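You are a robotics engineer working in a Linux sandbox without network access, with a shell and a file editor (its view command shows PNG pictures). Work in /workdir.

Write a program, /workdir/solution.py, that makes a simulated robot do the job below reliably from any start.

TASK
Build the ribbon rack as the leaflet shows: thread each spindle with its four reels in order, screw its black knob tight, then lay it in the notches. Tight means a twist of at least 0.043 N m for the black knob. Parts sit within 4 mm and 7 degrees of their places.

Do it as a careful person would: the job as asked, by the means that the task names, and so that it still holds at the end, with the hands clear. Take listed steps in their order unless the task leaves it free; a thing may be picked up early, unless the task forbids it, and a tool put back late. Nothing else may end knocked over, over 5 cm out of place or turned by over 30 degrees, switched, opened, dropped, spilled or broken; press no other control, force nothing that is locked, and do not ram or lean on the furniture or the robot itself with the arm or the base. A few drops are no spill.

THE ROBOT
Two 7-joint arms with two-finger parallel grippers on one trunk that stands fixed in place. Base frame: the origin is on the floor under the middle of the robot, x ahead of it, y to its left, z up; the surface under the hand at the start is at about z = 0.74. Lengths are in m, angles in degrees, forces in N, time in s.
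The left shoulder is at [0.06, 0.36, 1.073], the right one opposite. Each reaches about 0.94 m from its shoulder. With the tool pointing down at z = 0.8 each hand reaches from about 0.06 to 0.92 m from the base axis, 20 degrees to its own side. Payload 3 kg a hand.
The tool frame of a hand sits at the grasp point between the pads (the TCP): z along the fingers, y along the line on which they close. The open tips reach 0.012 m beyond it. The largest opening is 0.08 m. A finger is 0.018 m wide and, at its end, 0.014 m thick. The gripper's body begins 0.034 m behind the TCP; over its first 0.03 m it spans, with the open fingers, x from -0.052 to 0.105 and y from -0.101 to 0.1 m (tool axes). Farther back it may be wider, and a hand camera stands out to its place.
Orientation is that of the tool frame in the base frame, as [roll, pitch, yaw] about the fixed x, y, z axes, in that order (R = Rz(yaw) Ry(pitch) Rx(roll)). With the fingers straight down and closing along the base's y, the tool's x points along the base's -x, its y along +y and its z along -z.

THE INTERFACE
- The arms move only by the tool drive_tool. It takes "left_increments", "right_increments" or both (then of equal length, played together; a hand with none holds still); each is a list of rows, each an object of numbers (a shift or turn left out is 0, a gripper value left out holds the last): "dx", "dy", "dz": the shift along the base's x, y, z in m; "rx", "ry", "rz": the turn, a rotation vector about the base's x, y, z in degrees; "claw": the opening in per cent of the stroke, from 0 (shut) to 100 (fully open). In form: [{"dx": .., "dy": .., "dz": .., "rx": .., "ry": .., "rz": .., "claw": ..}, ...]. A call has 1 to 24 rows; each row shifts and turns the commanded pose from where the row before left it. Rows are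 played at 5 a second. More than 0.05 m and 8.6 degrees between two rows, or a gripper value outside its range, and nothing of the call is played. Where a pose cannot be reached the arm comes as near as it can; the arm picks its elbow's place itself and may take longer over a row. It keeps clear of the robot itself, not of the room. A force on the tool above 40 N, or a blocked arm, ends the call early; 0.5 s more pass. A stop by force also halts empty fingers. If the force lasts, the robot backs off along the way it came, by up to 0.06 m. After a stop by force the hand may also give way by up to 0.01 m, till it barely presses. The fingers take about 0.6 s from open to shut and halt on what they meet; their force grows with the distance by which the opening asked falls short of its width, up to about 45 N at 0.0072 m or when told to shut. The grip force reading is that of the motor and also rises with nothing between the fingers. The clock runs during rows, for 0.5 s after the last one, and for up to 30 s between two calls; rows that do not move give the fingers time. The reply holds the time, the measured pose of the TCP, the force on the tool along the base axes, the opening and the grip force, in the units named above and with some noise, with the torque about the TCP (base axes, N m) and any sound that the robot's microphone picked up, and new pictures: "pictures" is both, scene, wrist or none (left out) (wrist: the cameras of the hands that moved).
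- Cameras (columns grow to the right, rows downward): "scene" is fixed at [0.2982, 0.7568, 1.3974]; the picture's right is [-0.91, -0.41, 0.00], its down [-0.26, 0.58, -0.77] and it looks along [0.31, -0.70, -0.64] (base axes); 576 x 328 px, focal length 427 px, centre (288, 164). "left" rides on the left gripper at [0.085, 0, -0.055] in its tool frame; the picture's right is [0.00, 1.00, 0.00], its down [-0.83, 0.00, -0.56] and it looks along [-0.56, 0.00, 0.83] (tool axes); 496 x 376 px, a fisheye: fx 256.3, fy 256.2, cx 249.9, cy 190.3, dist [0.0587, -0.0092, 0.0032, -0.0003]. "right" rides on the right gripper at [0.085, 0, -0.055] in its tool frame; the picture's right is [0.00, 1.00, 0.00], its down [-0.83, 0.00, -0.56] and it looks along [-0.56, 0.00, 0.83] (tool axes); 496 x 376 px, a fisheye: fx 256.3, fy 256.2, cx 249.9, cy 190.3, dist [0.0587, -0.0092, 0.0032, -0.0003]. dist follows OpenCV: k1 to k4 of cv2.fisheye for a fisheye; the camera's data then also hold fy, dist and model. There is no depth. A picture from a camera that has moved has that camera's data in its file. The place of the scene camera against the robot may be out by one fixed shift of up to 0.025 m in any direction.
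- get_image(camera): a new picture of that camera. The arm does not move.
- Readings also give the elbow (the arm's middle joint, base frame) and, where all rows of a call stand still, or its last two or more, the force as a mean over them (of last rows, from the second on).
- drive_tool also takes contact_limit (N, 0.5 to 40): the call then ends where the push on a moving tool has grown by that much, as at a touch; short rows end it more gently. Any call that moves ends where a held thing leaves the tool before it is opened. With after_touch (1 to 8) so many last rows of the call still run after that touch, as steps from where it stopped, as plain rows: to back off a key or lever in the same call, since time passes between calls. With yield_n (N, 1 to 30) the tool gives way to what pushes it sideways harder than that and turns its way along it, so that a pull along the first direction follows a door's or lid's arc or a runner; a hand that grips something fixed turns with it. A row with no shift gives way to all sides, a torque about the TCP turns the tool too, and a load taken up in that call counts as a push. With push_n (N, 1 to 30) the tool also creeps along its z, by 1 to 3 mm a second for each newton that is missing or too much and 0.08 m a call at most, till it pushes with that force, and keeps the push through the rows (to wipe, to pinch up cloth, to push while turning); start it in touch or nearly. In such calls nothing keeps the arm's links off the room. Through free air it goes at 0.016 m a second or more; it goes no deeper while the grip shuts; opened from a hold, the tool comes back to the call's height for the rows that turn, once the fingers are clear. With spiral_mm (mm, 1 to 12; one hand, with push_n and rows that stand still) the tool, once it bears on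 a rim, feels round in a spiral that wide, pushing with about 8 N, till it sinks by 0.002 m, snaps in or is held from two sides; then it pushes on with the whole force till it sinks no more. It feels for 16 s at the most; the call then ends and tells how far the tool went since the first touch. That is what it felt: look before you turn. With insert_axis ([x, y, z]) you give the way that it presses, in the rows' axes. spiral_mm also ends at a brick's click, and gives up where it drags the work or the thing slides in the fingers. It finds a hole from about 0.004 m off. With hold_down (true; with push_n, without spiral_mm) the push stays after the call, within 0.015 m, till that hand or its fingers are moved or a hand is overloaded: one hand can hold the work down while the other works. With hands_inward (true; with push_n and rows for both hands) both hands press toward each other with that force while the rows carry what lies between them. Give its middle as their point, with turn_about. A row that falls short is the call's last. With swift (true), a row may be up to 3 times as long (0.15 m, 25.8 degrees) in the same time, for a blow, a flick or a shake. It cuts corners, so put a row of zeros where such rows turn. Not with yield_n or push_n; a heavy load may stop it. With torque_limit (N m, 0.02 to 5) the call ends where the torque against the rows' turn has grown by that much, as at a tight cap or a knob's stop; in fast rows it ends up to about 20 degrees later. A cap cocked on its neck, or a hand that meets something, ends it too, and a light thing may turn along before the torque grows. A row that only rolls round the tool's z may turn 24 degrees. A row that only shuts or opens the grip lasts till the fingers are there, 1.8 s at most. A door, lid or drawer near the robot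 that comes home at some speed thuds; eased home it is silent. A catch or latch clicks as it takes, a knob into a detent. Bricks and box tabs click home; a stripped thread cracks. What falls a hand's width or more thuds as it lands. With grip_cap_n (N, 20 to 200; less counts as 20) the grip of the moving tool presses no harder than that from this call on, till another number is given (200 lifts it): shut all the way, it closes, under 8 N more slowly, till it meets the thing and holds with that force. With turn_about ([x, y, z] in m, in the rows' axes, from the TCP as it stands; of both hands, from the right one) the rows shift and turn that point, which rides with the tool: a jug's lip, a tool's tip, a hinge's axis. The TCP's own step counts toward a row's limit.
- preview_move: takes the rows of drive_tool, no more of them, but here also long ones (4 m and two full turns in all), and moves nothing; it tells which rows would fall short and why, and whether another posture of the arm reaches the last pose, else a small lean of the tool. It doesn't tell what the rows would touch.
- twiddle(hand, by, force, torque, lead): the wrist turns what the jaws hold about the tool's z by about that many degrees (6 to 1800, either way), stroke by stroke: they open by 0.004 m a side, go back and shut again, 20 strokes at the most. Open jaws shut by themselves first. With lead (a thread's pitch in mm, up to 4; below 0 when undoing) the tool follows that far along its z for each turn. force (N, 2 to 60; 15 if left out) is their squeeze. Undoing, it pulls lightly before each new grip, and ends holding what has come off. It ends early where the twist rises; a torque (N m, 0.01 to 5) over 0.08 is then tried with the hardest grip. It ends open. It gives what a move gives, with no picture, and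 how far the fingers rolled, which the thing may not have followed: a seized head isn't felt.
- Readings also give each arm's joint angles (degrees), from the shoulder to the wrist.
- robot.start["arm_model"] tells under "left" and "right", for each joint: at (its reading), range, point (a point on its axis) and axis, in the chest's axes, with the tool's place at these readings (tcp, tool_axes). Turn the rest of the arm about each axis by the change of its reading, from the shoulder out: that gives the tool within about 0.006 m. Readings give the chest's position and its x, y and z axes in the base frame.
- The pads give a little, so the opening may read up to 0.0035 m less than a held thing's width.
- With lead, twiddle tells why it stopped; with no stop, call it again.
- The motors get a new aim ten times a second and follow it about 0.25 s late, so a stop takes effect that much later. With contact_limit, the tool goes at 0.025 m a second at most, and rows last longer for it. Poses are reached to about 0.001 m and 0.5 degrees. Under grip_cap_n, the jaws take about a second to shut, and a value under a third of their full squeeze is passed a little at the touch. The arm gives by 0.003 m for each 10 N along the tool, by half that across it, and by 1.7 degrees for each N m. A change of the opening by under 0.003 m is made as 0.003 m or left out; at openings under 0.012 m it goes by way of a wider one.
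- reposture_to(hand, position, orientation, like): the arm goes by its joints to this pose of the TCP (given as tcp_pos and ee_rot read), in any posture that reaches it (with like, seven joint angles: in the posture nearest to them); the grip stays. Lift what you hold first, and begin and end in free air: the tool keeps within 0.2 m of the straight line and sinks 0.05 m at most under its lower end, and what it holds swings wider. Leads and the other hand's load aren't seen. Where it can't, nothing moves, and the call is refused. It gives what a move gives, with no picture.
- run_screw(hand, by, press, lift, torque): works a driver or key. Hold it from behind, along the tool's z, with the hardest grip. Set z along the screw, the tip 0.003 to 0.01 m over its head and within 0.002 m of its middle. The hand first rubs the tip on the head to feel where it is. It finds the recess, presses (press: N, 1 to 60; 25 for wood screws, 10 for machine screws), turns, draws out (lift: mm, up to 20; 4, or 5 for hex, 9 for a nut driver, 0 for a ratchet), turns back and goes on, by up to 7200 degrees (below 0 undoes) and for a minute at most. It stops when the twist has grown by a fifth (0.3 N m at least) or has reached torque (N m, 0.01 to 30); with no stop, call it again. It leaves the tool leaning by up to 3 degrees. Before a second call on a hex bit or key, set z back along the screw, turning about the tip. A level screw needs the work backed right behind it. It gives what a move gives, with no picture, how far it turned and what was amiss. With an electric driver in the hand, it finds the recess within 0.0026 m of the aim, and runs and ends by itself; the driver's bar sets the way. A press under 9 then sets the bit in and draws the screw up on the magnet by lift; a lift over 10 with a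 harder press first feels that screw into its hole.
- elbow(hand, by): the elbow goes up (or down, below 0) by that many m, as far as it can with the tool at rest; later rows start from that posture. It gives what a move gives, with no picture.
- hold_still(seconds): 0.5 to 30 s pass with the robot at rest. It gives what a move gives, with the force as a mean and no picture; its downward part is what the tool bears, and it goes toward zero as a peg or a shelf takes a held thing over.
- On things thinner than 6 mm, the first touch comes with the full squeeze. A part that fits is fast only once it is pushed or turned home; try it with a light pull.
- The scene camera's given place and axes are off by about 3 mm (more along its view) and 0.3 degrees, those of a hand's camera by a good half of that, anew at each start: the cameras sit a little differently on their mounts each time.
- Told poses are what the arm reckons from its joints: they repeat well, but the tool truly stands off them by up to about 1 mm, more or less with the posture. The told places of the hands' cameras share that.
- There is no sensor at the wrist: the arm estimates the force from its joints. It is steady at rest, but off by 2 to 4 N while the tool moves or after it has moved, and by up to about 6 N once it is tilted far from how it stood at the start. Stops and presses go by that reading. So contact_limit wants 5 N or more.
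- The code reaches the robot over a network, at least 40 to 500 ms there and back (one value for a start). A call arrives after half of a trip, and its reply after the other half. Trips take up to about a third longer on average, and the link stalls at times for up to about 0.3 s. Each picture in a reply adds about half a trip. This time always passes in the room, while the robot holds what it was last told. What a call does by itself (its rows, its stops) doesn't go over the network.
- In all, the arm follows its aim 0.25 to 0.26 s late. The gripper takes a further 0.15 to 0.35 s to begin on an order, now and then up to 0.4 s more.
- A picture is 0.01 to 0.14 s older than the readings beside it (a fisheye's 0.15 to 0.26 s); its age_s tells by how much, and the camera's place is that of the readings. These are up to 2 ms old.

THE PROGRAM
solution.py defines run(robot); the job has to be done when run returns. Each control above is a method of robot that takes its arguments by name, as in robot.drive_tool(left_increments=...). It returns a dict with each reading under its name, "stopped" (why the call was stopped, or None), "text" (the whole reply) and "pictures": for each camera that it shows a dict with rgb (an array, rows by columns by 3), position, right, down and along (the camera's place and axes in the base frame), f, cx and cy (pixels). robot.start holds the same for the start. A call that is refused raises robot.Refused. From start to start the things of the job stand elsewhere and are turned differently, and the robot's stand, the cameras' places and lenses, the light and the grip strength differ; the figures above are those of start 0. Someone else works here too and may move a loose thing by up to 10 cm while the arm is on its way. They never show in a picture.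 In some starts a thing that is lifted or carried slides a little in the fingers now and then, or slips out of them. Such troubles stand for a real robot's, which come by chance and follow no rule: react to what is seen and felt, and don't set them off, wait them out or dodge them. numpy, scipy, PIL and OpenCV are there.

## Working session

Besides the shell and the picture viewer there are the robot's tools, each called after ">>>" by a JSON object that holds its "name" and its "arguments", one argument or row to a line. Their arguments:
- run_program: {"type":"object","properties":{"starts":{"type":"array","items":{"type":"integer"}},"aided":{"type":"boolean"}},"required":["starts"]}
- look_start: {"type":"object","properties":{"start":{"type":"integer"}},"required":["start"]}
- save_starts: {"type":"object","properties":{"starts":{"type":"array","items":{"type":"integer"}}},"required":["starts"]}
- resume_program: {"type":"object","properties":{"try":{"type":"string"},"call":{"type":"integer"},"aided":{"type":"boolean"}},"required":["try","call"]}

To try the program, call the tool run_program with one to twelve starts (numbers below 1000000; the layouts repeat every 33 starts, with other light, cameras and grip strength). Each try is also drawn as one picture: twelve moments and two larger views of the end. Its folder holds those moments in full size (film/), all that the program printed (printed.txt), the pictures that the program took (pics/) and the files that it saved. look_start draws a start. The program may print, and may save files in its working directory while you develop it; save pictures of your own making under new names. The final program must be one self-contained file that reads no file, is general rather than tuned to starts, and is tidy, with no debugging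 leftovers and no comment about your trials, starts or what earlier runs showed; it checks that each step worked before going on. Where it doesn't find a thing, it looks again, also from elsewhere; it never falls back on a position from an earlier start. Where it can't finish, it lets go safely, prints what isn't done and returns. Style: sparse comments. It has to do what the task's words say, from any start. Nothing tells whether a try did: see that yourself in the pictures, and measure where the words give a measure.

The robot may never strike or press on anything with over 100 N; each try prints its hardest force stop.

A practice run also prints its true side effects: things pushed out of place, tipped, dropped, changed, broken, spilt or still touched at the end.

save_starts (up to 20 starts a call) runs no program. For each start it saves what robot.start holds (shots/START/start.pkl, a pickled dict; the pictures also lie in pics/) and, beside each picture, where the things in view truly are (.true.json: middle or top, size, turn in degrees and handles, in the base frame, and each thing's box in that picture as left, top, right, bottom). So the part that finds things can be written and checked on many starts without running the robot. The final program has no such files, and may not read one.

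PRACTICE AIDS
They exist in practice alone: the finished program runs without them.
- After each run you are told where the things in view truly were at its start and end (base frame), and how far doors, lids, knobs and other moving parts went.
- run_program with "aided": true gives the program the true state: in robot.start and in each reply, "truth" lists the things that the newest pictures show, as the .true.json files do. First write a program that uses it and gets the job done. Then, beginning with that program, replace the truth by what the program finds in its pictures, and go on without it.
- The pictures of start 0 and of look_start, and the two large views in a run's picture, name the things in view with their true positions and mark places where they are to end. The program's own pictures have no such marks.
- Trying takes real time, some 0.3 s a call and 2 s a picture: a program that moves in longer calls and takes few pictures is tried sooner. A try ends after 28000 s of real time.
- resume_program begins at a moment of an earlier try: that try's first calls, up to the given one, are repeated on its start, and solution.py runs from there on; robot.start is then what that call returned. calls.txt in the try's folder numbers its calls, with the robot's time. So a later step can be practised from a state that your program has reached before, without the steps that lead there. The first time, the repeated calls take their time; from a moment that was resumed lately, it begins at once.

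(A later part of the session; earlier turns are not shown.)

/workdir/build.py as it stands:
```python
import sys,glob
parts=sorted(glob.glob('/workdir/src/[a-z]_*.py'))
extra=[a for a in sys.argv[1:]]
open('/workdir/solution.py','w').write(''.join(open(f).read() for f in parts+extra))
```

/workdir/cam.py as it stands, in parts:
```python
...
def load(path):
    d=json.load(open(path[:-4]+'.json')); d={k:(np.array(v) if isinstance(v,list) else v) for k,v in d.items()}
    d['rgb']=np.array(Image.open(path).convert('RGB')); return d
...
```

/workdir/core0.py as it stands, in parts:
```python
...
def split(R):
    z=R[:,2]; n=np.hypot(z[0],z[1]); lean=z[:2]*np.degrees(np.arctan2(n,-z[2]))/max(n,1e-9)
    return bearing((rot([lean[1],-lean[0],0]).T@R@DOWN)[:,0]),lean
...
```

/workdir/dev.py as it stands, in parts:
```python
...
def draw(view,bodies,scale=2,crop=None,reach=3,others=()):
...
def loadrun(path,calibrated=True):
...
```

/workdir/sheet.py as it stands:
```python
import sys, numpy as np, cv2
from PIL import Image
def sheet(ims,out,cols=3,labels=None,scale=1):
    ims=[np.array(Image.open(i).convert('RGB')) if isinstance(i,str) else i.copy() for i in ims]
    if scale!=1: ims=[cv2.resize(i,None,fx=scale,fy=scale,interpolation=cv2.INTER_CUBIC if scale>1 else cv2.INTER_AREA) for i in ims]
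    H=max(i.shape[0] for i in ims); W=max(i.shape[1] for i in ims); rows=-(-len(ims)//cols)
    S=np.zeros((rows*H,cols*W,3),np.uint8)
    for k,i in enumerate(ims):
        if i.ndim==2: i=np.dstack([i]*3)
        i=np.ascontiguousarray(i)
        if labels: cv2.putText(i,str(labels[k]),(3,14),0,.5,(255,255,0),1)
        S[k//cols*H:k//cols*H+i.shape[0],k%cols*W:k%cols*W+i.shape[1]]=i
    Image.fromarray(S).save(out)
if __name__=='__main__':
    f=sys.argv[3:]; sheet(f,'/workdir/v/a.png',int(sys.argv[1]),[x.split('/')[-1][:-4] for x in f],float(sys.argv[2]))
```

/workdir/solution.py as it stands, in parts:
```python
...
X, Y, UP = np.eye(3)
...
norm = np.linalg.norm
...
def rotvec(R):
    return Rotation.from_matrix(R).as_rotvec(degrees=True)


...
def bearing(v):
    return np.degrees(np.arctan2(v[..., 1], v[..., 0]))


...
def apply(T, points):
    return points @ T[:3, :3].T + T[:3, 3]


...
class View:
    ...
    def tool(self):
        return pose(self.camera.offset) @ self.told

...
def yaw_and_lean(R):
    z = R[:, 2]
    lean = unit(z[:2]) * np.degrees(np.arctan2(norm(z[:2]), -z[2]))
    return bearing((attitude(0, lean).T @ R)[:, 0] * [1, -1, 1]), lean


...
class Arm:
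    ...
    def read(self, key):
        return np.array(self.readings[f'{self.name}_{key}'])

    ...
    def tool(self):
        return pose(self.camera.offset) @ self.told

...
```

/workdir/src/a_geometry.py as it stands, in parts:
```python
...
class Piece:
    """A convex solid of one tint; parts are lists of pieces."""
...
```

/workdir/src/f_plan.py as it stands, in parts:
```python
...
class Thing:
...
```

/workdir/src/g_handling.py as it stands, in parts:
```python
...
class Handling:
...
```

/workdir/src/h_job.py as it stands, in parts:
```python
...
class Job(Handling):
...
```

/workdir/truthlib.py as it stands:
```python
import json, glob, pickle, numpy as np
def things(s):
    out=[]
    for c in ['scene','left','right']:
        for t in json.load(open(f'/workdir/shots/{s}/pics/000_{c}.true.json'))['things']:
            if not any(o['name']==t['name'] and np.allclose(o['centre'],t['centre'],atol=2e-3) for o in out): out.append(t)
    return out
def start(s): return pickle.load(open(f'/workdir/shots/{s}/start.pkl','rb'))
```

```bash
            near = sorted((t for t in self.all('spindle', 'knob', *REELS) if not t.extras and t not in (thing, target)),
                          key=lambda t: min(apart(t.T, thing.T), apart(t.T, goal)) - .08 * (t.kind == 'spindle'))[:4]
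            blocker = next((t for aim in (goal, None) if not self.holder(thing) and not self.plan(thing, aim, target)[1]
                            for t in near if self.plan(thing, aim, target, t)[1]), None)
            if blocker:
                self.shift(blocker, False, thing)
            else:
                self.shift(thing, True)
        raise Trouble(f'no way to lift the {thing.name}')
E
rm src/g_job.py
cat > src/h_job.py <<'E'


# ---------------------------------------------------------------- the job

SLOTS = [pose((side * SLOT, 0, BASE_TOP - TAB)) for side in (-1, 1)]
NOTCHES = [pose((-MIDDLE, side * NOTCH, AXLE), rot(Y * 90)) for side in (-1, 1)]
STROKE = 142  # degrees each way from the middle of the wrist's range


class Unfinished(Exception):
    pass


class Job(Handling):
    aim = None  # the thing being mounted, its target and its seat there

    def build(self):
        self.step('find the parts', self.take_stock)
        base = self.all('base')[0]
        costs = {(cheek, i): self.plan(cheek, base.T @ SLOTS[i], base)[0] for cheek in self.all('cheek') for i in (0, 1)}
        pairs = min((list(zip(self.all('cheek'), order)) for order in ((0, 1), (1, 0))), key=lambda ps: sum(min(costs[p], 99) for p in ps))
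        for cheek, i in sorted(pairs, key=costs.get):
            self.step('stand a cheek in its slot', self.mount, cheek, base, SLOTS[i], self.put_cheek)
        for place, tints, notches in zip(('front', 'back'), ORDER, NOTCHES):
            spindle = min(self.all('spindle'), key=lambda t: norm(t.T[:3, 3] * FLAT - self.spots(t, True)[0]))
            self.step(f'stand the {place} spindle ready', self.shift, spindle, True)
            for i, tint in enumerate(tints):
                seat = pose(UP * (COLLAR + i * REEL))
                self.step(f'thread the {tint} reel', self.mount, self.all(tint)[0], spindle, seat, self.put_reel)
            knob = min(self.all('knob'), key=lambda t: self.plan(t, raised(spindle.T, TIP), spindle)[0])
            self.step(f'start the {place} knob', self.mount, knob, spindle, pose(UP * (TIP - .001)), self.put_knob)
            self.step(f'tighten the {place} knob', self.tighten, spindle)
            spindle.name, spindle.grips, spindle.tilts = 'threaded spindle', [BY_KNOB] + BY_REELS, [0, 90]
            self.step(f'lay the {place} spindle in its notches', self.mount, spindle, base, notches, self.put_spindle)

    def step(self, name, action, *arguments):
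        for attempt in range(6):
            try:
                if attempt:
                    self.recover()
                return action(*arguments)
            except Trouble as trouble:
                print(f'While trying to {name}: {trouble}.')
        raise Unfinished(name)

    def take_stock(self):
        self.things = [Thing(kind, pose(UP * TABLE)) for kind in ('base', 'block', 'spindle', 'spindle', *REELS, 'knob', 'knob')]
        block, stands = self.all('block')[0], [pose((x, 0, .0078)) for x in (-.027, .027)]
        block.extras = [p for T in stands for p in moved(SHAPES['cheek'], T)]
        views = self.survey()
        votes = Votes(views)
        for thing in self.things:
            thing.lost = True
        for thing in self.things:
            self.search(thing, views, votes, [0])
        missing = [t.name for t in self.things if t.lost]
        if missing:
            self.things = []
            raise Trouble('not found: ' + ', '.join(missing))
        calibrate(views, [(*t.body, self.around(t)) for t in self.all(*REELS)])
        for thing in self.things:
            self.see(thing, views)
        block.extras = []
        self.things += [Thing('cheek', block.T @ T) for T in stands] + [Thing('leaflet', votes.leaflet())]

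    def recover(self):
        """Draws the empty hands back and finds everything anew."""
        for arm in self.arms:
            if not arm.load and arm.miss(arm.home) > .02:
                arm.jaws(min(arm.width + .015, .08))
                arm.move(arm.tool @ pose(-UP * .06), within=.02, step=.02)
                self.park(arm)
        if not self.things:
            return
        views = self.survey()
        resting = [t for t in self.things if t.kind != 'leaflet' and not self.holder(t)]
        for thing in resting:
            thing.lost = thing.lost or not self.see(thing, views)
        votes = Votes(views)
        for thing in sorted(resting, key=lambda t: bool(self.aim) and t is self.aim[0]):
            if self.aim and thing is self.aim[0] and self.confirm(views):
                continue
            if thing.lost:
                self.search(thing, views, votes, thing.tilts)

    def mount(self, thing, target, seat, put):
        if thing in self.things:
            self.aim = thing, target, seat
            if not self.confirm([put(thing, target, seat)]):
                raise Trouble(f'the {thing.name} is not in its place')

    def confirm(self, views):
        """If the pictures show the thing on its seat, it counts as a part of its target from now on."""
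        thing, target, seat = self.aim
        T, quality, _ = fit(thing.body[0], target.T @ seat, views, (.002, .002, .001, .5, .5, .5), others=self.around(thing))
        if target.lost or quality < FOUND or apart(T, target.T @ seat) > .004:
            return False
        target.extras += moved(thing.body[0], seat)
        self.things.remove(thing)
        self.aim = None
        return True

    def put_cheek(self, cheek, base, seat):
        arm = self.fetch(cheek, base.T @ seat, base)
        self.lower(arm, self.reach(arm, base.T @ seat, base), base, TAB + .005)
        return self.let_go(arm)

    def put_reel(self, reel, spindle, seat):
        release = max(seat[2, 3] + .003, TIP - .049)  # the tip stays clear of the palm
        arm = self.fetch(reel, raised(spindle.T, release), spindle)
        self.lower(arm, self.reach(arm, raised(spindle.T, release), spindle), spindle, TIP + .006 - release, 0)
        self.expect(spindle, arm.look())
        return self.let_go(arm)

    def put_knob(self, knob, spindle, seat):
        goal, upright = raised(spindle.T, TIP), [grip for grip in knob.grips if grip.T[2, 2] < -.99]
        if self.holder(knob) and self.holder(knob).grasp[2, 2] > -.99:
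            self.shift(knob, True)
        arm = self.fetch(knob, goal, spindle, upright)
        self.lower(arm, self.wound(arm, goal @ inv(arm.grasp)) @ arm.grasp, spindle, .006)
        self.expect(spindle, arm.look())
        self.stroke(arm, .004)
        return self.let_go(arm)

    def put_spindle(self, spindle, base, seat):
        arm = self.fetch(spindle, base.T @ seat, base)
        self.lower(arm, self.reach(arm, base.T @ seat, base), base, .043)
        return self.let_go(arm, .055)

    @staticmethod
    def wound(arm, tool):
        """The tool pose turned about its axis to where a clockwise stroke begins."""
        return tool @ pose(R=rot(UP * (arm.posture(tool)[3] * arm.side - STROKE)))

    @staticmethod
    def stroke(arm, depth):
        """Presses the knob down, so that the table holds the spindle, and turns it; gives the twist at the end."""
        start = arm.tool
        arm.drive([row(-UP * depth / 2)] * 2 + [row()])
        shift, turn = (start[:3, 3] - arm.tool[:3, 3]) * FLAT, rotvec(start[:3, :3] @ arm.tool[:3, :3].T) * FLAT
        count = round(2 * STROKE / 15)
        stopped = arm.drive([row(shift, turn), row()] + [row(-UP * .001 * 15 / 360, -UP * 15)] * count + [row()])
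        if stopped:
            raise Trouble(f'the {arm.name} arm stopped: {stopped}')
        twist = arm.read('ft_torque')[2]
        arm.drive([row(UP * depth - shift, -turn), row()])
        return twist

    def tighten(self, spindle):
        arm = min(self.arms, key=lambda arm: arm.strain(self.wound(arm, spindle.T @ BY_KNOB.T)) + .3 * (arm.miss(arm.home) < .02))
        self.travel(arm, raised(self.wound(arm, spindle.T @ BY_KNOB.T), .04), BY_KNOB.opening)
        for n in range(8):
            self.expect(spindle, arm.look())
            arm.move(self.wound(arm, spindle.T @ BY_KNOB.T), within=.0006)
            arm.jaws(0)
            if abs(arm.width - BY_KNOB.girth) > .003:
                raise Trouble('the knob is not between the fingers')
            self.stroke(arm, .0055 if n < 5 else .008)
            arm.jaws(BY_KNOB.opening)
            arm.move(self.wound(arm, arm.tool))
        spindle.extras[-3:] = moved(SHAPES['knob'], pose(UP * SHOULDER))

    def finish(self):
        """Puts down what is still held and takes the hands clear."""
        for arm in self.arms:
            with contextlib.suppress(Trouble):
                if arm.load:
                    self.shift(arm.load, False)
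        for arm in self.arms:
            with contextlib.suppress(Trouble):
                if arm.load:
                    arm.feel(raised(arm.tool, TABLE + .012 - arm.tool[2, 3]))
                    self.let_go(arm)
                self.park(arm)


def run(robot):
    job = Job(robot)
    try:
        job.build()
        print('The rack is built.')
    except Unfinished as step:
        print(f'Not done: {step}, and all that comes after it.')
    job.finish()
E
python3 - <<'E'
import re
p='/workdir/t9.py'; s=open(p).read()
open(p,'w').write('''from dev import *
from truthlib import things, start
class R: pass
class Sim(Job):
    def take_stock(self): pass
    def tag(self,arm,thing,T,grip,but):
        y,l=yaw_and_lean(T[:3,:3]); gap=room(arm,T[None],grip.opening,self.obstacles(thing,but))[0]
        return arm.name[0].upper()+(f'/{norm(l):.0f}°' if norm(l)>1 else '')+(f'({gap*1e3:.0f})' if gap<.01 else '')+(f'[{grip.cost:.1f}]' if grip.cost>.01 else '')
    def pick(self,arm,thing,grip):
        self.log.append(thing.kind[:4]+self.tag(arm,thing,thing.T@grip.T,grip,None)); arm.load,arm.grasp,arm.grip=thing,inv(grip.T),grip
    def hand_over(self,giver,tool,grip):
        t=self.other(giver); t.load,t.grasp,t.grip=giver.load,inv(grip.T),grip; giver.load=None; self.log.append('pass')
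    def lower(self,arm,goal,target,*a):
        arm.load.T=goal; g=self.tag(arm,arm.load,goal@inv(arm.grasp),arm.grip,target)
        if not target: self.log.append('>%.2f,%.2f'%tuple(goal[:2,3]))
        if len(g)>1 : self.log.append('@'+g)
        if not np.isfinite(arm.strain(goal@inv(arm.grasp))): self.log.append('!!STRAIN')
    def let_go(self,arm,*a): arm.load=None
    def expect(self,*a): pass
    def stroke(self,*a): pass
    def tighten(self,sp): sp.extras[-3:] = moved(SHAPES['knob'], pose(UP * SHOULDER))
    def recover(self): raise Unfinished('recover')
    def confirm(self,v):
        thing,target,seat=self.aim; target.extras+=moved(thing.body[0],seat); self.things.remove(thing); return True
Arm.look=lambda s:None
def make(s,rng):
    r=R(); r.start=start(s); J=Sim(r); J.log=[]
    TT=[t for t in things(s) if kind(t) in SHAPES and kind(t) not in('leaflet','block')]
    J.things=[Thing(kind(t),tpose(t)) for t in TT]
    if len(J.things)!=15: print(s,'only',len(J.things)); return None
    ck=J.all('cheek'); J.things.append(Thing('block',pose((ck[0].T[:3,3]+ck[1].T[:3,3])*FLAT/2+UP*TABLE,ck[0].T[:3,:3])))
    for _ in range(999):
        lf=Thing('leaflet',pose((.895+rng.uniform(-.015,.03),rng.uniform(-.07,.17),TABLE),rot(UP*rng.uniform(-13,13))))
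        if cKDTree(lf.cloud*FLAT).query(J.obstacles()*FLAT)[0].min()>.012: break
    J.things.append(lf); return J
if __name__=='__main__':
    rng=np.random.default_rng(int(sys.argv[1]))
    for s in range(int(sys.argv[2]),33,2):
        J=make(s,rng); t0=time.time()
        if not J: continue
        try: J.build()
        except Unfinished as e: J.log.append('!!'+str(e))
        print(s,'%.0fs'%(time.time()-t0),' '.join(J.log),flush=True)
''')
E
export OMP_NUM_THREADS=1; (timeout 550 python3 t9.py 0 0 > o1.txt 2>&1 &); timeout 550 python3 t9.py 0 1 > o2.txt 2>&1; sleep 10; cat o1.txt o2.txt
```

```text
0 4s cheeL(9) cheeL spinL >0.66,-0.03 redR oranR/10° @R/10° yellL greeL/10° @L/10° knobL spinR pass @L[0.5] spinL >0.67,0.04 tealR blueR purpL/10° @L/10° pinkR knobL spinR pass @L[0.5]
2 3s cheeL(10) cheeL[0.3] @L[0.3] redR/20° @R/20° oranR yellR greeR knobL spinL pass @R[0.5] spinL >0.64,-0.11 tealR blueR purpR pinkL knobL spinL pass @R[0.5]
4 4s cheeL(9) cheeL spinR >0.63,-0.08 redL oranR yellR greeL/10° @L/10° knobL spinR pass @L[0.5] spinL >0.64,-0.03 tealR blueR purpL pinkL knobL spinR pass @L[0.5]
6 4s cheeL(9) cheeL redR oranR yellR greeR/10° @R/10° knobL spinR pass @L[0.5] spinL >0.59,0.17 tealR blueR purpR pinkR knobR spinR pass @L[0.5]
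8 3s cheeL(10) cheeL spinL/10° >0.58,-0.18 @L/10° redL oranR yellR greeL knobL spinR pass @L[0.5] spinL >0.62,-0.10 tealR/10° @R/10° blueR purpR pinkL knobL spinR pass @L[0.5]
10 5s cheeL(9) cheeL spinL/10° >0.70,-0.06 @L/10° redR oranR yellR/10° @R/10° greeL knobL spinR pass @L[0.5] spinL >0.62,-0.05 tealR/10° @R/10° blueR purpR pinkR(7) knobL spinR pass @L[0.5]
12 6s cheeL cheeL spinL/10° >0.62,-0.14 @L/10° redR oranR yellR/10°(9) @R/10° greeR knobR spinR pass @L[0.5] spinL >0.62,-0.08 tealR blueR purpR pinkL knobL spinR pass @L[0.5]
14 4s cheeL(10) cheeL spinL >0.66,0.03 redR oranR/10° @R/10° yellR greeR/10° @R/10° knobR spinR pass @L[0.5] spinL >0.65,0.02 tealR blueL purpR pinkR knobL spinR pass @L[0.5]
16 6s cheeL(9) cheeL[0.3] @L[0.3] spinL >0.58,-0.05 redR oranL/10° @L/10° yellL/10° @L/10° greeL/30° @L/30° knobL spinR pass @L[0.5] spinL >0.62,-0.08 tealR blueR purpR/10° @R/10° pinkR knobL spinR pass @L[0.5]
18 5s cheeL(9) cheeR[0.3] @R[0.3] spinL >0.59,0.17 redR oranR yellR greeR knobL spinR pass @L[0.5] spinR >0.60,-0.16 tealL blueL purpR pinkL knobL spinR pass @L[0.5]
20 4s cheeL(10) cheeL[1.0] @L[1.0] spinL >0.73,0.00 redR oranR yellL greeL/10°[1.0] @L/10°[1.0] knobL spinR pass @L[0.5] spinL >0.73,0.00 tealL blueR/20°(6) @R/20° purpL pinkR knobL spinR pass @L[0.5]
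22 13s cheeL(9) cheeL spinL >0.52,-0.12 redR oranR yellR greeL/20°[1.0] @L/20°[1.0] knobL spinR pass @L[0.5] spinL >0.57,0.22 tealR blueR purpL pinkR knobR/10°(10) >0.59,-0.19 @R/10° knobR spinR pass @L[0.5]
24 14s cheeL(10) cheeL[0.3] @L[0.3] spinR >0.62,0.15 redR oranR yellL/10° @L/10° greeR knobL spinL pass @R[0.5] spinL >0.63,0.16 tealR blueR purpR pinkR knobR/10°(9) >0.59,-0.19 @R/10° knobR spinL pass @R[0.5]
26 4s cheeL(10) cheeL[1.0] @L[1.0] spinL/10° >0.61,-0.17 @L/10° redR/10° @R/10° oranR yellR/10° @R/10° greeL knobL spinR pass @L[0.5] spinL >0.60,-0.18 tealR blueR/10° @R/10° purpR pinkL knobL spinL pass @R[0.5]
28 4s cheeL(9) cheeL[1.0] @L[1.0] spinL >0.61,-0.18 redR oranR yellL/20° @L/20° greeR knobL spinL pass @R[0.5] spinL >0.59,-0.19 tealR blueR/10° @R/10° purpR pinkR knobL spinL pass @R[0.5]
30 5s cheeL cheeL[0.3] @L[0.3] spinL/10° >0.67,-0.10 @L/10° redR oranR yellL/10° @L/10° greeR knobL spinR pass @L[0.5] spinL >0.66,-0.09 tealR blueR purpL/10° @L/10° pinkR/10° @R/10° knobL spinR pass @L[0.5]
32 4s cheeL(10) cheeL spinL >0.58,0.16 redR oranL yellR greeL/10° @L/10° knobR spinR pass @L[0.5] spinL >0.60,0.17 tealR blueR/10° @R/10° purpR pinkR/10° @R/10° knobL spinR pass @L[0.5]
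1 4s cheeL(10) cheeL spinL/10° >0.59,-0.07 @L/10° redR oranR yellL/10° @L/10° greeR/10° @R/10° knobL spinL pass @R[0.5] spinL/10° >0.69,-0.04 @L/10° tealR blueL purpR pinkR knobL spinL pass @R[0.5]
While trying to start the back knob: no way to move the knob to a free place.
3 19s cheeL(10) cheeL[1.0] @L[1.0] spinL >0.71,-0.06 redR oranR yellR/10° @R/10° greeR knobL spinR pass @L[0.5] spinL >0.61,-0.15 tealR blueR purpL/10° @L/10° pinkR/10° @R/10° !!recover
5 7s cheeL(9) cheeL spinL >0.54,0.24 redR oranR yellR greeR knobL spinL pass @R[0.5] spinL >0.59,-0.18 tealR blueL/20° @L/20° purpR/10° @R/10° pinkR knobL(9)[1.8] @L[1.8] spinL pass @R[0.5]
7 4s cheeL(9) cheeL spinL >0.61,-0.15 redR oranL yellR greeL/10° @L/10° knobL spinR pass @L[0.5] spinL >0.64,0.01 tealR blueL purpL pinkL knobL spinR pass @L[0.5]
While trying to thread the purple reel: no way to move the purple reel to a free place.
9 17s cheeL(10) cheeL redR oranR yellR greeL knobL spinR pass @L[0.5] spinL >0.62,-0.04 tealR/20° @R/20° blueL !!recover
11 9s cheeL(10) cheeL spinR >0.65,-0.11 redR oranR yellR greeL/10° @L/10° knobL spinR pass @L[0.5] spinL >0.62,-0.08 tealR blueL purpR pinkL/20° @L/20° knobR(8) spinR pass @L[0.5]
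13 5s cheeL(10) cheeL spinL >0.62,-0.13 redL oranL/10° @L/10° yellR/20° @R/20° greeL knobL spinL pass @R[0.5] spinL >0.62,-0.13 tealR/10° @R/10° blueL purpR/10° @R/10° pinkL/10° @L/10° knobL spinL pass @R[0.5]
15 4s cheeL(10) cheeL spinL/10° >0.61,-0.18 @L/10° redL/10° @L/10° oranR yellR greeR knobL spinR pass @L/15°[1.2] spinL >0.58,-0.18 tealR blueL purpL pinkR/10° @R/10° knobL spinR pass @L[0.5]
17 6s cheeL(9) cheeL spinR >0.55,-0.24 redR oranR yellR/10° @R/10° greeR knobR spinR pass @L[0.5] tealR blueR purpR pinkL/20° @L/20° knobL(6) spinR pass @L[0.5]
19 7s cheeL(10)[0.3] @L[0.3] cheeL/10°[1.0] @L/10°[1.0] redR oranR yellR/20°[1.0] @R/20°[1.0] greeR knobL spinR pass @L[0.5] spinL >0.59,0.17 tealR blueR purpR pinkR/10° @R/10° knobR spinR pass @L[0.5]
21 4s cheeL cheeL spinL >0.70,-0.07 redR oranR yellR greeR knobL spinR pass @L[0.5] spinL >0.62,-0.08 tealR blueR purpL/10° @L/10° pinkR/10° @R/10° knobL spinR pass @L[0.5]
23 6s cheeL(10)[0.3] @L[0.3] cheeL[0.3] >0.64,-0.09 @L[0.3] cheeR[1.0] @R[1.0] spinR >0.64,0.12 redR/10° @R/10° oranR yellL greeR knobL spinL pass @R/20°[0.5] spinL >0.63,0.13 tealR blueL purpR pinkR knobL spinL pass @R[0.5]
25 4s cheeL(10) cheeL[1.0] @L[1.0] spinL >0.60,-0.10 redR oranR yellL greeL knobL spinR pass @L[0.5] spinL >0.71,-0.02 tealR blueR/10° @R/10° purpR pinkL knobL spinR pass @L[0.5]
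27 4s cheeL(9) cheeL spinL >0.61,0.01 redL oranR/20° @R/20° yellL/20° @L/20° greeL/10° @L/10° knobL spinR pass @L[0.5] spinL >0.61,0.01 tealR blueL purpR pinkR/10° @R/10° knobL spinR pass @L[0.5]
29 4s cheeL(9) cheeL[0.3] @L[0.3] spinL >0.56,0.23 redL oranR yellL greeL knobL spinL pass @R[0.5] spinL >0.62,-0.11 tealR/20° @R/20° blueL purpR pinkR knobR spinL pass @R[0.5]
31 5s cheeL(9) cheeL spinL >0.57,0.17 redR/20°[1.0] @R/20°[1.0] oranR yellR greeL/30°(4) @L/30° knobL spinR pass @L[0.5] spinL >0.58,0.18 tealR blueR purpR pinkL knobL spinR pass @L[0.5]
```

```bash
cd /workdir && cat > hooks.py <<'E'


import pickle as _pk, time as _time, traceback as _tb, functools as _ft
_LOG=[]; _R=[None]
np.set_printoptions(precision=4,suppress=True,linewidth=200)
def _who(n=3): return '/'.join([f.name for f in _tb.extract_stack()[:-2] if f.name[0] not in '<_' and f.name not in('run','build','step')][-n:])
_look=Arm.look
def _logged(self,*a):
    v=_look(self,*a); r=self.readings; _R[0]=r
    _LOG.append(dict(tag=_who(),hand=self.name,told=v.told,width=v.width,truth=r.get('truth'),time=r['time'],joints=self.read('joint angles'),
        pic={k:x for k,x in r['pictures'][self.name].items() if k!='rgb'},png=cv2.imencode('.png',r['pictures'][self.name]['rgb'])[1],mount=self.camera.mount,offset=self.camera.offset,
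        things=[(t.kind,t.T,[(p.tint,p.points) for p in t.extras],t.lost) for t in _J[0].things],held=self.load and _J[0].things.index(self.load)))
    v.number=len(_LOG)-1
    return v
Arm.look=_logged
_J=[None]; _init=Handling.__init__
class _Spy:
    def __init__(s,r): s.r=r; s.n=0
    def __getattr__(s,k):
        f=getattr(s.r,k)
        if not callable(f) or k=='Refused': return f
        def g(**kw):
            o=f(**kw); s.n+=1
            x=[l for l in o['text'].split('\n') if l.startswith('heard') or ('stopped' in l and 'as much as was asked' not in l)]
            if x or k=='elbow': print(f'   [{s.n}] {k} {_who()}',x, *([o[kw["hand"]+"_joint angles"]] if k=='elbow' else []))
            return o
        return g
def _i(self,robot): _J[0]=self; _S[0]=_Spy(robot); _init(self,_S[0])
_S=[None]; Handling.__init__=_i
def _err(thing):
    T=[t for t in (_R[0].get('truth') or []) if thing.kind in t['name'].split() and not (thing.kind=='cheek' and 'block' in t['name'])]
    if not T: return ''
    c=apply(thing.T,UP*{'base':.007,'block':.008,'cheek':.035,'spindle':.067,'knob':.0155}.get(thing.kind,.012))
    t=min(T,key=lambda t:norm(t['centre']-c)); return 'err %s'%((c-t['centre'])*1e3).round(1)
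_fit=fit; _Q=[None]
def fit(*a,**k):
    r=_fit(*a,**k); _Q[0]='q %.2f n %d'%r[1:]; return r
def _trace(name,after):
    f=getattr(Job,name)
    def g(self,*a,**k):
        r=f(self,*a,**k); m=after(self,r,*a)
        if m: print(f'[{_S[0].n}] #{len(_LOG)-1} t{self.arms[0].readings["time"]:.0f} {name}',m)
        return r
    setattr(Job,name,g)
_exp=Handling.expect
def _e(self,thing,view):
    b=thing.T
    try: _exp(self,thing,view)
    finally: print(f'    #{view.number} {_who(2)} {thing.kind} {_Q[0]} moved {((thing.T[:3,3]-b[:3,3])*1e3).round(1)} {_err(thing)}')
Handling.expect=_e
_cg=Handling.check_grasp
def _c(self,arm,view):
    b=arm.grasp; t=arm.load
    try: _cg(self,arm,view)
    finally: print(f'    #{view.number} grasp {t.kind} {_Q[0]} moved {((arm.grasp[:3,3]-b[:3,3])*1e3).round(1)} {rotvec(arm.grasp[:3,:3]@b[:3,:3].T).round(1)} {_err(t)}')
Handling.check_grasp=_c
_trace('pick',lambda s,r,arm,t,g:f'{t.kind} {arm.name} lean {norm(yaw_and_lean(arm.tool[:3,:3])[1]):.0f} cost {g.cost:.1f} w {arm.width}')
_trace('hand_over',lambda s,r,*a:'done')
_trace('lower',lambda s,r,arm,goal,*a:f'{arm.load.kind} at {arm.load.T[:3,3]} dz {(arm.load.T[2,3]-goal[2,3])*1e3:.1f} F {arm.read("force")} {_err(arm.load)}')
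_trace('confirm',lambda s,r,*a:f'{r} {_Q[0]}')
_trace('search',lambda s,r,t,*a:f'{t.kind} lost {t.lost} {t.T[:3,3]} tilt {np.degrees(np.arccos(np.clip(t.T[2,2],-1,1))):.0f} {_err(t)}' if s.surveys>1 or t.lost else '')
_trace('take_stock',lambda s,r:f'leaflet {s.things[-1].T[:3,3]} {bearing(s.things[-1].T[:3,0]):.0f}')
_st=Job.stroke
def _s(arm,*a):
    r=_st(arm,*a); T=_R[0].get('truth') or []
    near=lambda k:min([t for t in T if k in t['name']],key=lambda t:norm(t['centre']-arm.tool[:3,3]),default={'centre':0,'yaw':0})
    print(f'    [{_S[0].n}] stroke',a,'twist',r,'after',arm.read('ft_torque')[2],'knob',near('knob')['centre'],near('knob')['yaw'],'spindle',near('spindle')['yaw'],'j7',arm.read('joint angles')[6]); return r
Job.stroke=staticmethod(_s)
_run=run
def run(robot):
    try: _run(robot)
    finally:
        _pk.dump(_LOG,open('log.pkl','wb')); print('cpu',_time.process_time(),'calls',_S[0].n); print(' '*2600)
E
python3 build.py hooks.py && python3 -c "import ast;ast.parse(open('/workdir/solution.py').read())"
```

```text
(no output)
```

>>> {"name": "run_program", "arguments": {
  "starts": [0],
  "aided": true
}}

```text
start 0: the program ran to its end; ended at 1005 s after 624 calls; force stops 0; side effects: none; picture: runs/015_start0/film.png
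truly, at the start (base frame, m): rack base middle [0.616, 0.216, 0.747], turned 8.0 degrees; notched cheek middle [0.749, 0.45, 0.783], turned -95.0 degrees; notched cheek middle [0.744, 0.397, 0.783], turned -95.0 degrees; wooden spindle middle [0.766, 0.084, 0.807], turned 10.0 degrees; red ribbon reel middle [0.762, -0.127, 0.752], turned -57.0 degrees; orange ribbon reel middle [0.743, -0.049, 0.752], turned 87.0 degrees; yellow ribbon reel middle [0.499, 0.046, 0.752], turned -175.0 degrees; green ribbon reel middle [0.648, 0.059, 0.752], turned 41.0 degrees; wooden spindle middle [0.566, 0.35, 0.807], turned 152.0 degrees; teal ribbon reel middle [0.574, -0.043, 0.752], turned 148.0 degrees; blue ribbon reel middle [0.526, -0.175, 0.752], turned 7.0 degrees; purple ribbon reel middle [0.829, 0.17, 0.752], turned -45.0 degrees; pink ribbon reel middle [0.671, -0.14, 0.752], turned -145.0 degrees; black knob middle [0.799, 0.258, 0.755], turned -168.0 degrees; black knob middle [0.497, 0.381, 0.755], turned -86.0 degrees; cheek block middle [0.747, 0.424, 0.748], turned -95.0 degrees
truly, at the end (base frame, m): rack base middle [0.616, 0.216, 0.747], turned 8.0 degrees; notched cheek middle [0.675, 0.225, 0.781], turned -172.0 degrees; notched cheek middle [0.557, 0.209, 0.781], turned -172.0 degrees; wooden spindle middle [0.639, 0.03, 0.807], turned 16.0 degrees; red ribbon reel middle [0.64, 0.03, 0.781], turned 46.0 degrees; orange ribbon reel middle [0.64, 0.029, 0.805], turned 49.0 degrees; yellow ribbon reel middle [0.64, 0.029, 0.829], turned -164.0 degrees; green ribbon reel middle [0.64, 0.029, 0.853], turned 74.0 degrees; teal ribbon reel middle [0.574, -0.043, 0.752], turned 148.0 degrees; blue ribbon reel middle [0.526, -0.175, 0.752], turned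 7.0 degrees; purple ribbon reel middle [0.829, 0.17, 0.752], turned -45.0 degrees; pink ribbon reel middle [0.671, -0.14, 0.752], turned -145.0 degrees; black knob middle [0.639, 0.03, 0.884], turned -8.0 degrees; cheek block middle [0.747, 0.424, 0.748], turned -95.0 degrees
```

```bash
cd /workdir && cut -c1-220 runs/015_start0/printed.txt | grep -v '^ *$'
```

```text
[55] #13 t81 take_stock leaflet [0.888 0.07  0.74 ] 0
    #14 g/pick cheek q 0.90 n 186 moved [0.8 0.4 0. ] err [ 1.   0.3 -0.2]
    #15 g/pick cheek q 0.80 n 146 moved [0.2 0.1 0. ] err [ 1.1  0.4 -0.2]
[66] #15 t110 pick cheek left lean 0 cost 0.0 w 0.0089
    #16 grasp cheek q 0.90 n 147 moved [ 0.2 -0.   0.9] [0.  0.5 0. ] err [ 0.5 -0.8 -0.9]
    #16 g/lower base q 0.82 n 355 moved [ 0.5 -0.3  0. ] err [ 1.  0. -0.]
[74] #16 t121 lower cheek at [0.558  0.2081 0.745 ] dz -1.0 F [ 0.  -0.4  3. ] err [ 1. -1. -1.]
[78] #17 t125 confirm True q 0.80 n 180
    #18 g/pick cheek q 0.89 n 186 moved [1.6 0.5 0. ] err [ 1.6  1.1 -0.2]
    #19 g/pick cheek q 0.82 n 151 moved [-0.5  0.5  0. ] err [ 1.1  0.6 -0.2]
[89] #19 t138 pick cheek left lean 0 cost 0.0 w 0.0089
    #20 grasp cheek q 0.92 n 149 moved [0.3 0.1 0.9] [-0.   0.5 -0.1] err [ 0.9 -0.9 -0.8]
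    #20 g/lower base q 0.62 n 442 moved [-0.4  0.4  0. ] err [ 0.6  0.5 -0. ]
[94] #20 t146 lower cheek at [0.6754 0.2245 0.745 ] dz -1.0 F [0.3 0.7 3.4] err [ 0.4 -0.7 -1. ]
[98] #21 t150 confirm True q 0.80 n 181
    #22 g/pick spindle q 0.91 n 126 moved [ 0.4 -0.5  0. ] err [ 0.5 -0.2 -0. ]
    #23 g/pick spindle q 0.88 n 130 moved [0. 0. 0.] err [ 0.6 -0.2 -0. ]
[106] #23 t160 pick spindle left lean 0 cost 0.0 w 0.0099
    #24 grasp spindle q 0.90 n 131 moved [ 0.1 -0.1  0.1] [0.1 0.2 0. ] err [ 0.5 -0.1 -0.7]
[114] #24 t170 lower spindle at [ 0.6592 -0.0313  0.74  ] dz 0.0 F [-0.3  1.3  0.9] err [ 0.4 -0.2  0. ]
    #25 shift spindle q 0.92 n 113 moved [-1.3 -1.1  0. ] err [ 0.7 -0.1 -0. ]
    #26 g/pick red q 0.87 n 152 moved [-0.6  0.   0. ] err [-0.  -0.3  0. ]
    #27 g/pick red q 0.86 n 122 moved [0.  0.7 0. ] err [0.  0.4 0. ]
[130] #27 t195 pick red right lean 0 cost 0.0 w 0.0492
    #28 grasp red q 0.92 n 124 moved [-0.1 -0.   0.3] [-0.  -0.1  0. ] err [-0.3  0.6 -0.2]
    #28 g/lower spindle q 0.91 n 102 moved [-0.4  0.1  0. ] err [ 0.2  0.  -0. ]
[138] #28 t207 lower red at [ 0.658  -0.0315  0.8253] dz 0.3 F [-1.  -0.7  0.9] err [ 0.   0.5 -0.7]
    #29 mount/put_reel spindle q 0.81 n 117 moved [-0.1  0.1  0. ] err [ 0.2  0.2 -0. ]
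[144] #30 t212 confirm True q 0.91 n 100
    #31 g/pick orange q 0.83 n 150 moved [-0.3 -0.6  0. ] err [ 0.  -0.8  0. ]
    #32 g/pick orange q 0.75 n 115 moved [-0.9  0.2  0. ] err [-0.8  0.4  0. ]
[153] #32 t224 pick orange right lean 10 cost 0.0 w 0.0479
    #33 grasp orange q 0.90 n 116 moved [0.  0.1 0.1] [-0.  -0.3  0. ] err [ 0.4  0.7 -0.6]
    #33 g/lower spindle q 0.77 n 173 moved [0.4 1.1 0. ] err [ 0.6  1.3 -0. ]
[161] #33 t237 lower orange at [ 0.6594 -0.0295  0.8254] dz 0.4 F [-2.1  0.1  1.3] err [ 0.3  0.5 -0.6]
    #34 mount/put_reel spindle q 0.79 n 200 moved [-0.3 -0.8  0. ] err [ 0.3  0.5 -0. ]
[167] #35 t242 confirm True q 0.89 n 115
    #36 g/pick yellow q 0.88 n 152 moved [-0.3 -0.2  0. ] err [-0.6 -0.1  0. ]
    #37 g/pick yellow q 0.95 n 122 moved [-0.7  0.7  0. ] err [-0.3  0.6  0. ]
[176] #37 t253 pick yellow right lean 0 cost 0.0 w 0.0488
    #38 grasp yellow q 0.91 n 122 moved [ 0.1 -0.   0. ] [-0.   0.1  0. ] err [-0.3  0.9 -0.8]
    #38 g/lower spindle q 0.74 n 188 moved [0.5 1.3 0. ] err [-0.3  0.7 -0. ]
[184] #38 t266 lower yellow at [ 0.6582 -0.0295  0.8247] dz -0.3 F [-1.2  0.   1.6] err [ 0.2  0.5 -0.3]
    #39 mount/put_reel spindle q 0.65 n 196 moved [-0.3 -0.1  0. ] err [-0.6  0.6 -0. ]
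[190] #40 t271 confirm True q 0.90 n 128
    #41 g/pick green q 0.92 n 150 moved [ 0.7 -1.2  0. ] err [ 0.8 -0.9  0. ]
    #42 g/pick green q 0.93 n 118 moved [0.4 0.2 0. ] err [ 1.3 -0.7  0. ]
[200] #42 t290 pick green left lean 10 cost 0.0 w 0.0492
    #43 grasp green q 0.92 n 117 moved [ 0.3 -0.  -0.1] [ 0.  -0.4 -0. ] err [ 1.  -0.1  0.7]
    #43 g/lower spindle q 0.77 n 248 moved [ 1.2 -1.2  0. ] err [ 0.5 -0.6 -0. ]
[206] #43 t299 lower green at [ 0.6598 -0.0304  0.8439] dz -0.1 F [0.  0.4 1.6] err [ 0.8 -0.4 -0.1]
    #44 mount/put_reel spindle q 0.70 n 256 moved [-0.1 -0.   0. ] err [ 0.4 -0.6 -0. ]
[212] #45 t304 confirm True q 0.93 n 145
    #46 g/pick knob q 0.00 n 84 moved [0. 0. 0.] err [-74.2 -55.3   0.5]
While trying to start the front knob: the knob is not where it was.
   [246] elbow travel/move/lift_elbow [] [4.7, -22.0, -35.5, 145.8, -15.7, 53.3, -19.4]
[272] #60 t395 confirm False q 0.02 n 512
[272] #60 t395 search knob lost False [0.8733 0.3145 0.74  ] tilt 0 err [0.3 0.5 0.5]
   [274] elbow travel/move/lift_elbow [] [-12.0, -19.0, -19.2, 146.1, -7.6, 52.1, -25.4]
   [277] elbow travel/move/lift_elbow [] [14.6, 45.1, -17.5, 69.5, 19.7, 48.1, -16.3]
   [279] elbow travel/move/lift_elbow [] [12.6, 62.0, -13.4, 69.1, 24.4, 31.1, -20.9]
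    #61 g/pick knob q 0.82 n 97 moved [1.2 0.2 0. ] err [1.5 0.7 0.5]
    #62 g/pick knob q 0.65 n 94 moved [0.5 0.1 0. ] err [ 2.   0.7 -0.5]
[286] #62 t425 pick knob left lean 20 cost 0.0 w 0.029
   [288] elbow travel/move/lift_elbow [] [63.0, 34.3, -21.3, 99.5, 0.1, 32.3, 36.9]
   [290] elbow travel/move/lift_elbow [] [50.2, 45.4, -7.8, 97.4, -16.7, 21.9, 50.5]
    #63 grasp knob q 0.92 n 95 moved [ 0.5  0.  -0.5] [-0.  -0.9  0. ] err [ 1.8  0.6 -0.2]
[297] #63 t441 lower knob at [ 0.5908 -0.1303  0.7404] dz 0.4 F [ 0.5 -0.5  3.7] err [ 1.8  0.8 -0.1]
    #64 fetch/shift knob q 0.94 n 87 moved [ 0.5 -0.4  0. ] err [1.5 0.6 0.5]
   [304] elbow travel/move/lift_elbow [] [3.4, -19.1, -34.7, 146.9, -14.0, 50.1, -20.6]
    #65 g/pick knob q 0.93 n 86 moved [-1.4  0.2  0. ] err [0.1 0.9 0.5]
    #66 g/pick knob q 0.65 n 76 moved [-0.3  0.5  0. ] err [-0.2  0.3 -0.5]
[316] #66 t470 pick knob right lean 0 cost 0.0 w 0.0287
   [319] elbow travel/move/lift_elbow [] [8.3, 33.8, 24.7, 93.3, -16.9, 56.5, -177.5]
    #67 grasp knob q 0.93 n 75 moved [-0.3  0.   0.3] [-0.   0.2  0. ] err [ 0.1 -0.7  0.1]
    #67 g/lower spindle q 0.73 n 285 moved [-0.3 -0.4  0. ] err [ 0.1 -0.2 -0. ]
[325] #67 t484 lower knob at [ 0.6611 -0.0304  0.8735] dz -0.5 F [-2.7  0.8  6.4] err [-0.1 -0.2  0. ]
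    #68 mount/put_knob spindle q 0.53 n 272 moved [ 0.8 -0.5  0. ] err [-0.1  0.3 -0. ]
    [330] stroke (0.004,) twist 0.14 after 0.08 knob [0.66, -0.03, 0.888] 85.0 spindle -7.0 j7 86.2
   [333] elbow let_go/move/lift_elbow [] [45.5, 32.0, -19.8, 93.9, 12.6, 55.6, 90.1]
[335] #69 t498 confirm True q 0.90 n 79
   [338] elbow travel/move/lift_elbow [] [17.0, 31.8, 14.1, 92.7, -8.5, 57.0, -181.6]
    #70 tighten spindle q 0.73 n 309 moved [0.7 1.6 0. ] err [ 0.6 -0.1 -0. ]
    [346] stroke (0.0055,) twist 0.01 after 0.03 knob [0.661, -0.029, 0.888] 160.0 spindle -8.0 j7 81.4
    #71 tighten spindle q 0.69 n 398 moved [1.  0.3 0. ] err [ 0.7  0.2 -0. ]
    [356] stroke (0.0055,) twist -0.03 after -0.02 knob [0.661, -0.029, 0.887] -125.0 spindle -9.0 j7 81.0
    #72 tighten spindle q 0.63 n 398 moved [0.2 0.6 0. ] err [ 0.9 -0.2 -0. ]
    [366] stroke (0.0055,) twist -0.01 after -0.08 knob [0.661, -0.028, 0.886] -50.0 spindle -9.0 j7 81.0
    #73 tighten spindle q 0.60 n 400 moved [0.3 0.2 0. ] err [ 0.2 -0.  -0. ]
    [376] stroke (0.0055,) twist -0.03 after -0.05 knob [0.662, -0.028, 0.886] 25.0 spindle -10.0 j7 80.4
    #74 tighten spindle q 0.61 n 399 moved [-0.8 -0.2  0. ] err [ 0.4 -0.2 -0. ]
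    [387] stroke (0.0055,) twist 0.07 after 0.06 knob [0.661, -0.028, 0.885] 100.0 spindle -11.0 j7 80.5
    #75 tighten spindle q 0.57 n 398 moved [0.6 0.1 0. ] err [ 1.  -0.1 -0. ]
    [400] stroke (0.008,) twist -0.06 after -0.09 knob [0.661, -0.028, 0.884] 175.0 spindle -160.0 j7 80.5
    #76 tighten spindle q 0.56 n 398 moved [ 0.9 -1.6  0. ] err [ 0.9 -0.7 -0. ]
    [410] stroke (0.008,) twist 0.1 after -0.12 knob [0.662, -0.029, 0.884] -111.0 spindle -87.0 j7 80.7
    #77 tighten spindle q 0.58 n 398 moved [ 1.2 -0.2  0. ] err [ 1.1  0.1 -0. ]
    [420] stroke (0.008,) twist -0.08 after 0.01 knob [0.664, -0.03, 0.884] -36.0 spindle -11.0 j7 80.2
    #78 g/pick spindle q 0.66 n 311 moved [0.  0.5 0. ] err [ 0.1  0.6 -0. ]
    #79 g/pick spindle q 0.62 n 342 moved [-0.3  0.1  0. ] err [-0.2  0.8 -0. ]
[431] #79 t697 pick spindle right lean 0 cost 0.0 w 0.0281
    #80 grasp spindle q 0.04 n 99 moved [0.9 0.1 1. ] [0.  0.3 0. ] err [-0.5  0.9 -0.7]
[445] #81 t726 hand_over done
   [447] elbow travel/move/lift_elbow [] [57.1, 18.1, -41.4, 116.9, 16.1, 50.5, 15.0]
    #82 grasp spindle q 0.24 n 175 moved [0. 0. 0.] [0. 0. 0.] err [ 3.8  0.6 -1. ]
While trying to lay the front spindle in its notches: the threaded spindle has moved in the fingers.
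   [455] elbow travel/move/lift_elbow [] [7.1, 21.4, -9.6, 97.3, 3.8, 61.5, -3.7]
[476] #89 t773 search purple lost True [0.8299 0.1705 0.74  ] tilt 0 err [0.9 0.5 0. ]
    #90 grasp spindle q 0.22 n 172 moved [0. 0. 0.] [0. 0. 0.] err [ 2.6  0.4 -0.9]
While trying to lay the front spindle in its notches: the threaded spindle has moved in the fingers.
[505] #97 t818 search purple lost True [0.8299 0.1705 0.74  ] tilt 0 err [0.9 0.5 0. ]
    #98 grasp spindle q 0.07 n 174 moved [0. 0. 0.] [0. 0. 0.] err [ 1.6  0.7 -1.1]
While trying to lay the front spindle in its notches: the threaded spindle has moved in the fingers.
[534] #105 t862 search teal lost True [ 0.5747 -0.0435  0.74  ] tilt 0 err [ 0.7 -0.5  0. ]
[534] #105 t862 search purple lost True [0.8299 0.1705 0.74  ] tilt 0 err [0.9 0.5 0. ]
    #106 grasp spindle q 0.17 n 175 moved [0. 0. 0.] [0. 0. 0.] err [ 1.9  0.6 -0.7]
While trying to lay the front spindle in its notches: the threaded spindle has moved in the fingers.
   [543] elbow travel/move/lift_elbow [] [14.6, 24.7, -18.9, 93.5, 8.6, 63.4, -6.6]
[564] #113 t907 search teal lost False [ 0.5747 -0.0434  0.74  ] tilt 0 err [ 0.7 -0.4  0. ]
[564] #113 t907 search purple lost True [0.8299 0.1705 0.74  ] tilt 0 err [0.9 0.5 0. ]
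    #114 grasp spindle q 0.23 n 168 moved [0. 0. 0.] [0. 0. 0.] err [ 2.   1.  -0.4]
While trying to lay the front spindle in its notches: the threaded spindle has moved in the fingers.
[593] #121 t951 search purple lost True [0.8299 0.1705 0.74  ] tilt 0 err [0.9 0.5 0. ]
    #122 grasp spindle q 0.25 n 168 moved [0. 0. 0.] [0. 0. 0.] err [ 1.3  0.4 -0.5]
While trying to lay the front spindle in its notches: the threaded spindle has moved in the fingers.
Not done: lay the front spindle in its notches, and all that comes after it.
    #123 grasp spindle q 0.06 n 180 moved [ 3.3  0.5 -0.4] [-0.  -0.1  0.1] err [-0.1 -0.5  0.8]
[612] #124 t988 hand_over done
    #125 grasp spindle q 0.11 n 81 moved [2.2 0.9 0.1] [-0.1  1.  -0. ] err [ 0.4 -0.5 -0.4]
[618] #125 t995 lower spindle at [0.6401 0.0301 0.7393] dz -0.7 F [-1.7 -0.6  2.2] err [ 0.1  0.1 -0.7]
    #126 finish/shift spindle q 0.74 n 294 moved [-0.4 -0.2  0. ] err [ 0.6 -0.2 -0. ]
   [624] elbow travel/move/lift_elbow [] [-3.1, -18.5, -28.4, 147.6, -11.2, 49.3, -23.1]
cpu 42.919413229 calls 624
```

```bash
cd /workdir && cat >> dev.py <<'E'
def scene_of(l):
    out=[]
    for k,T,ex,lost in l['things']:
        t=Thing(k,T); t.extras=[Piece(a,b) for a,b in ex]; t.lost=lost; out.append(t)
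    return out
def show(path,nums,kinds,scale=2,crop=None,cols=3):
    L,_=loadrun(path); ims=[]
    for n in nums:
        l=L[n]; S=[t for t in scene_of(l) if t.kind in kinds and norm(t.T[:2,3]-l['told'][:2,3])<.15]
        ims.append(draw(l['view'],[t.body for t in S],scale,crop))
    sheet(ims,'/workdir/v/a.png',cols,[f'{n} {L[n]["tag"]}' for n in nums])
E
python3 -c "
from dev import *
show('015_start0',[68,75,80,81,82,125],['spindle','knob'],2,660)"
```

```text
(no output)
```

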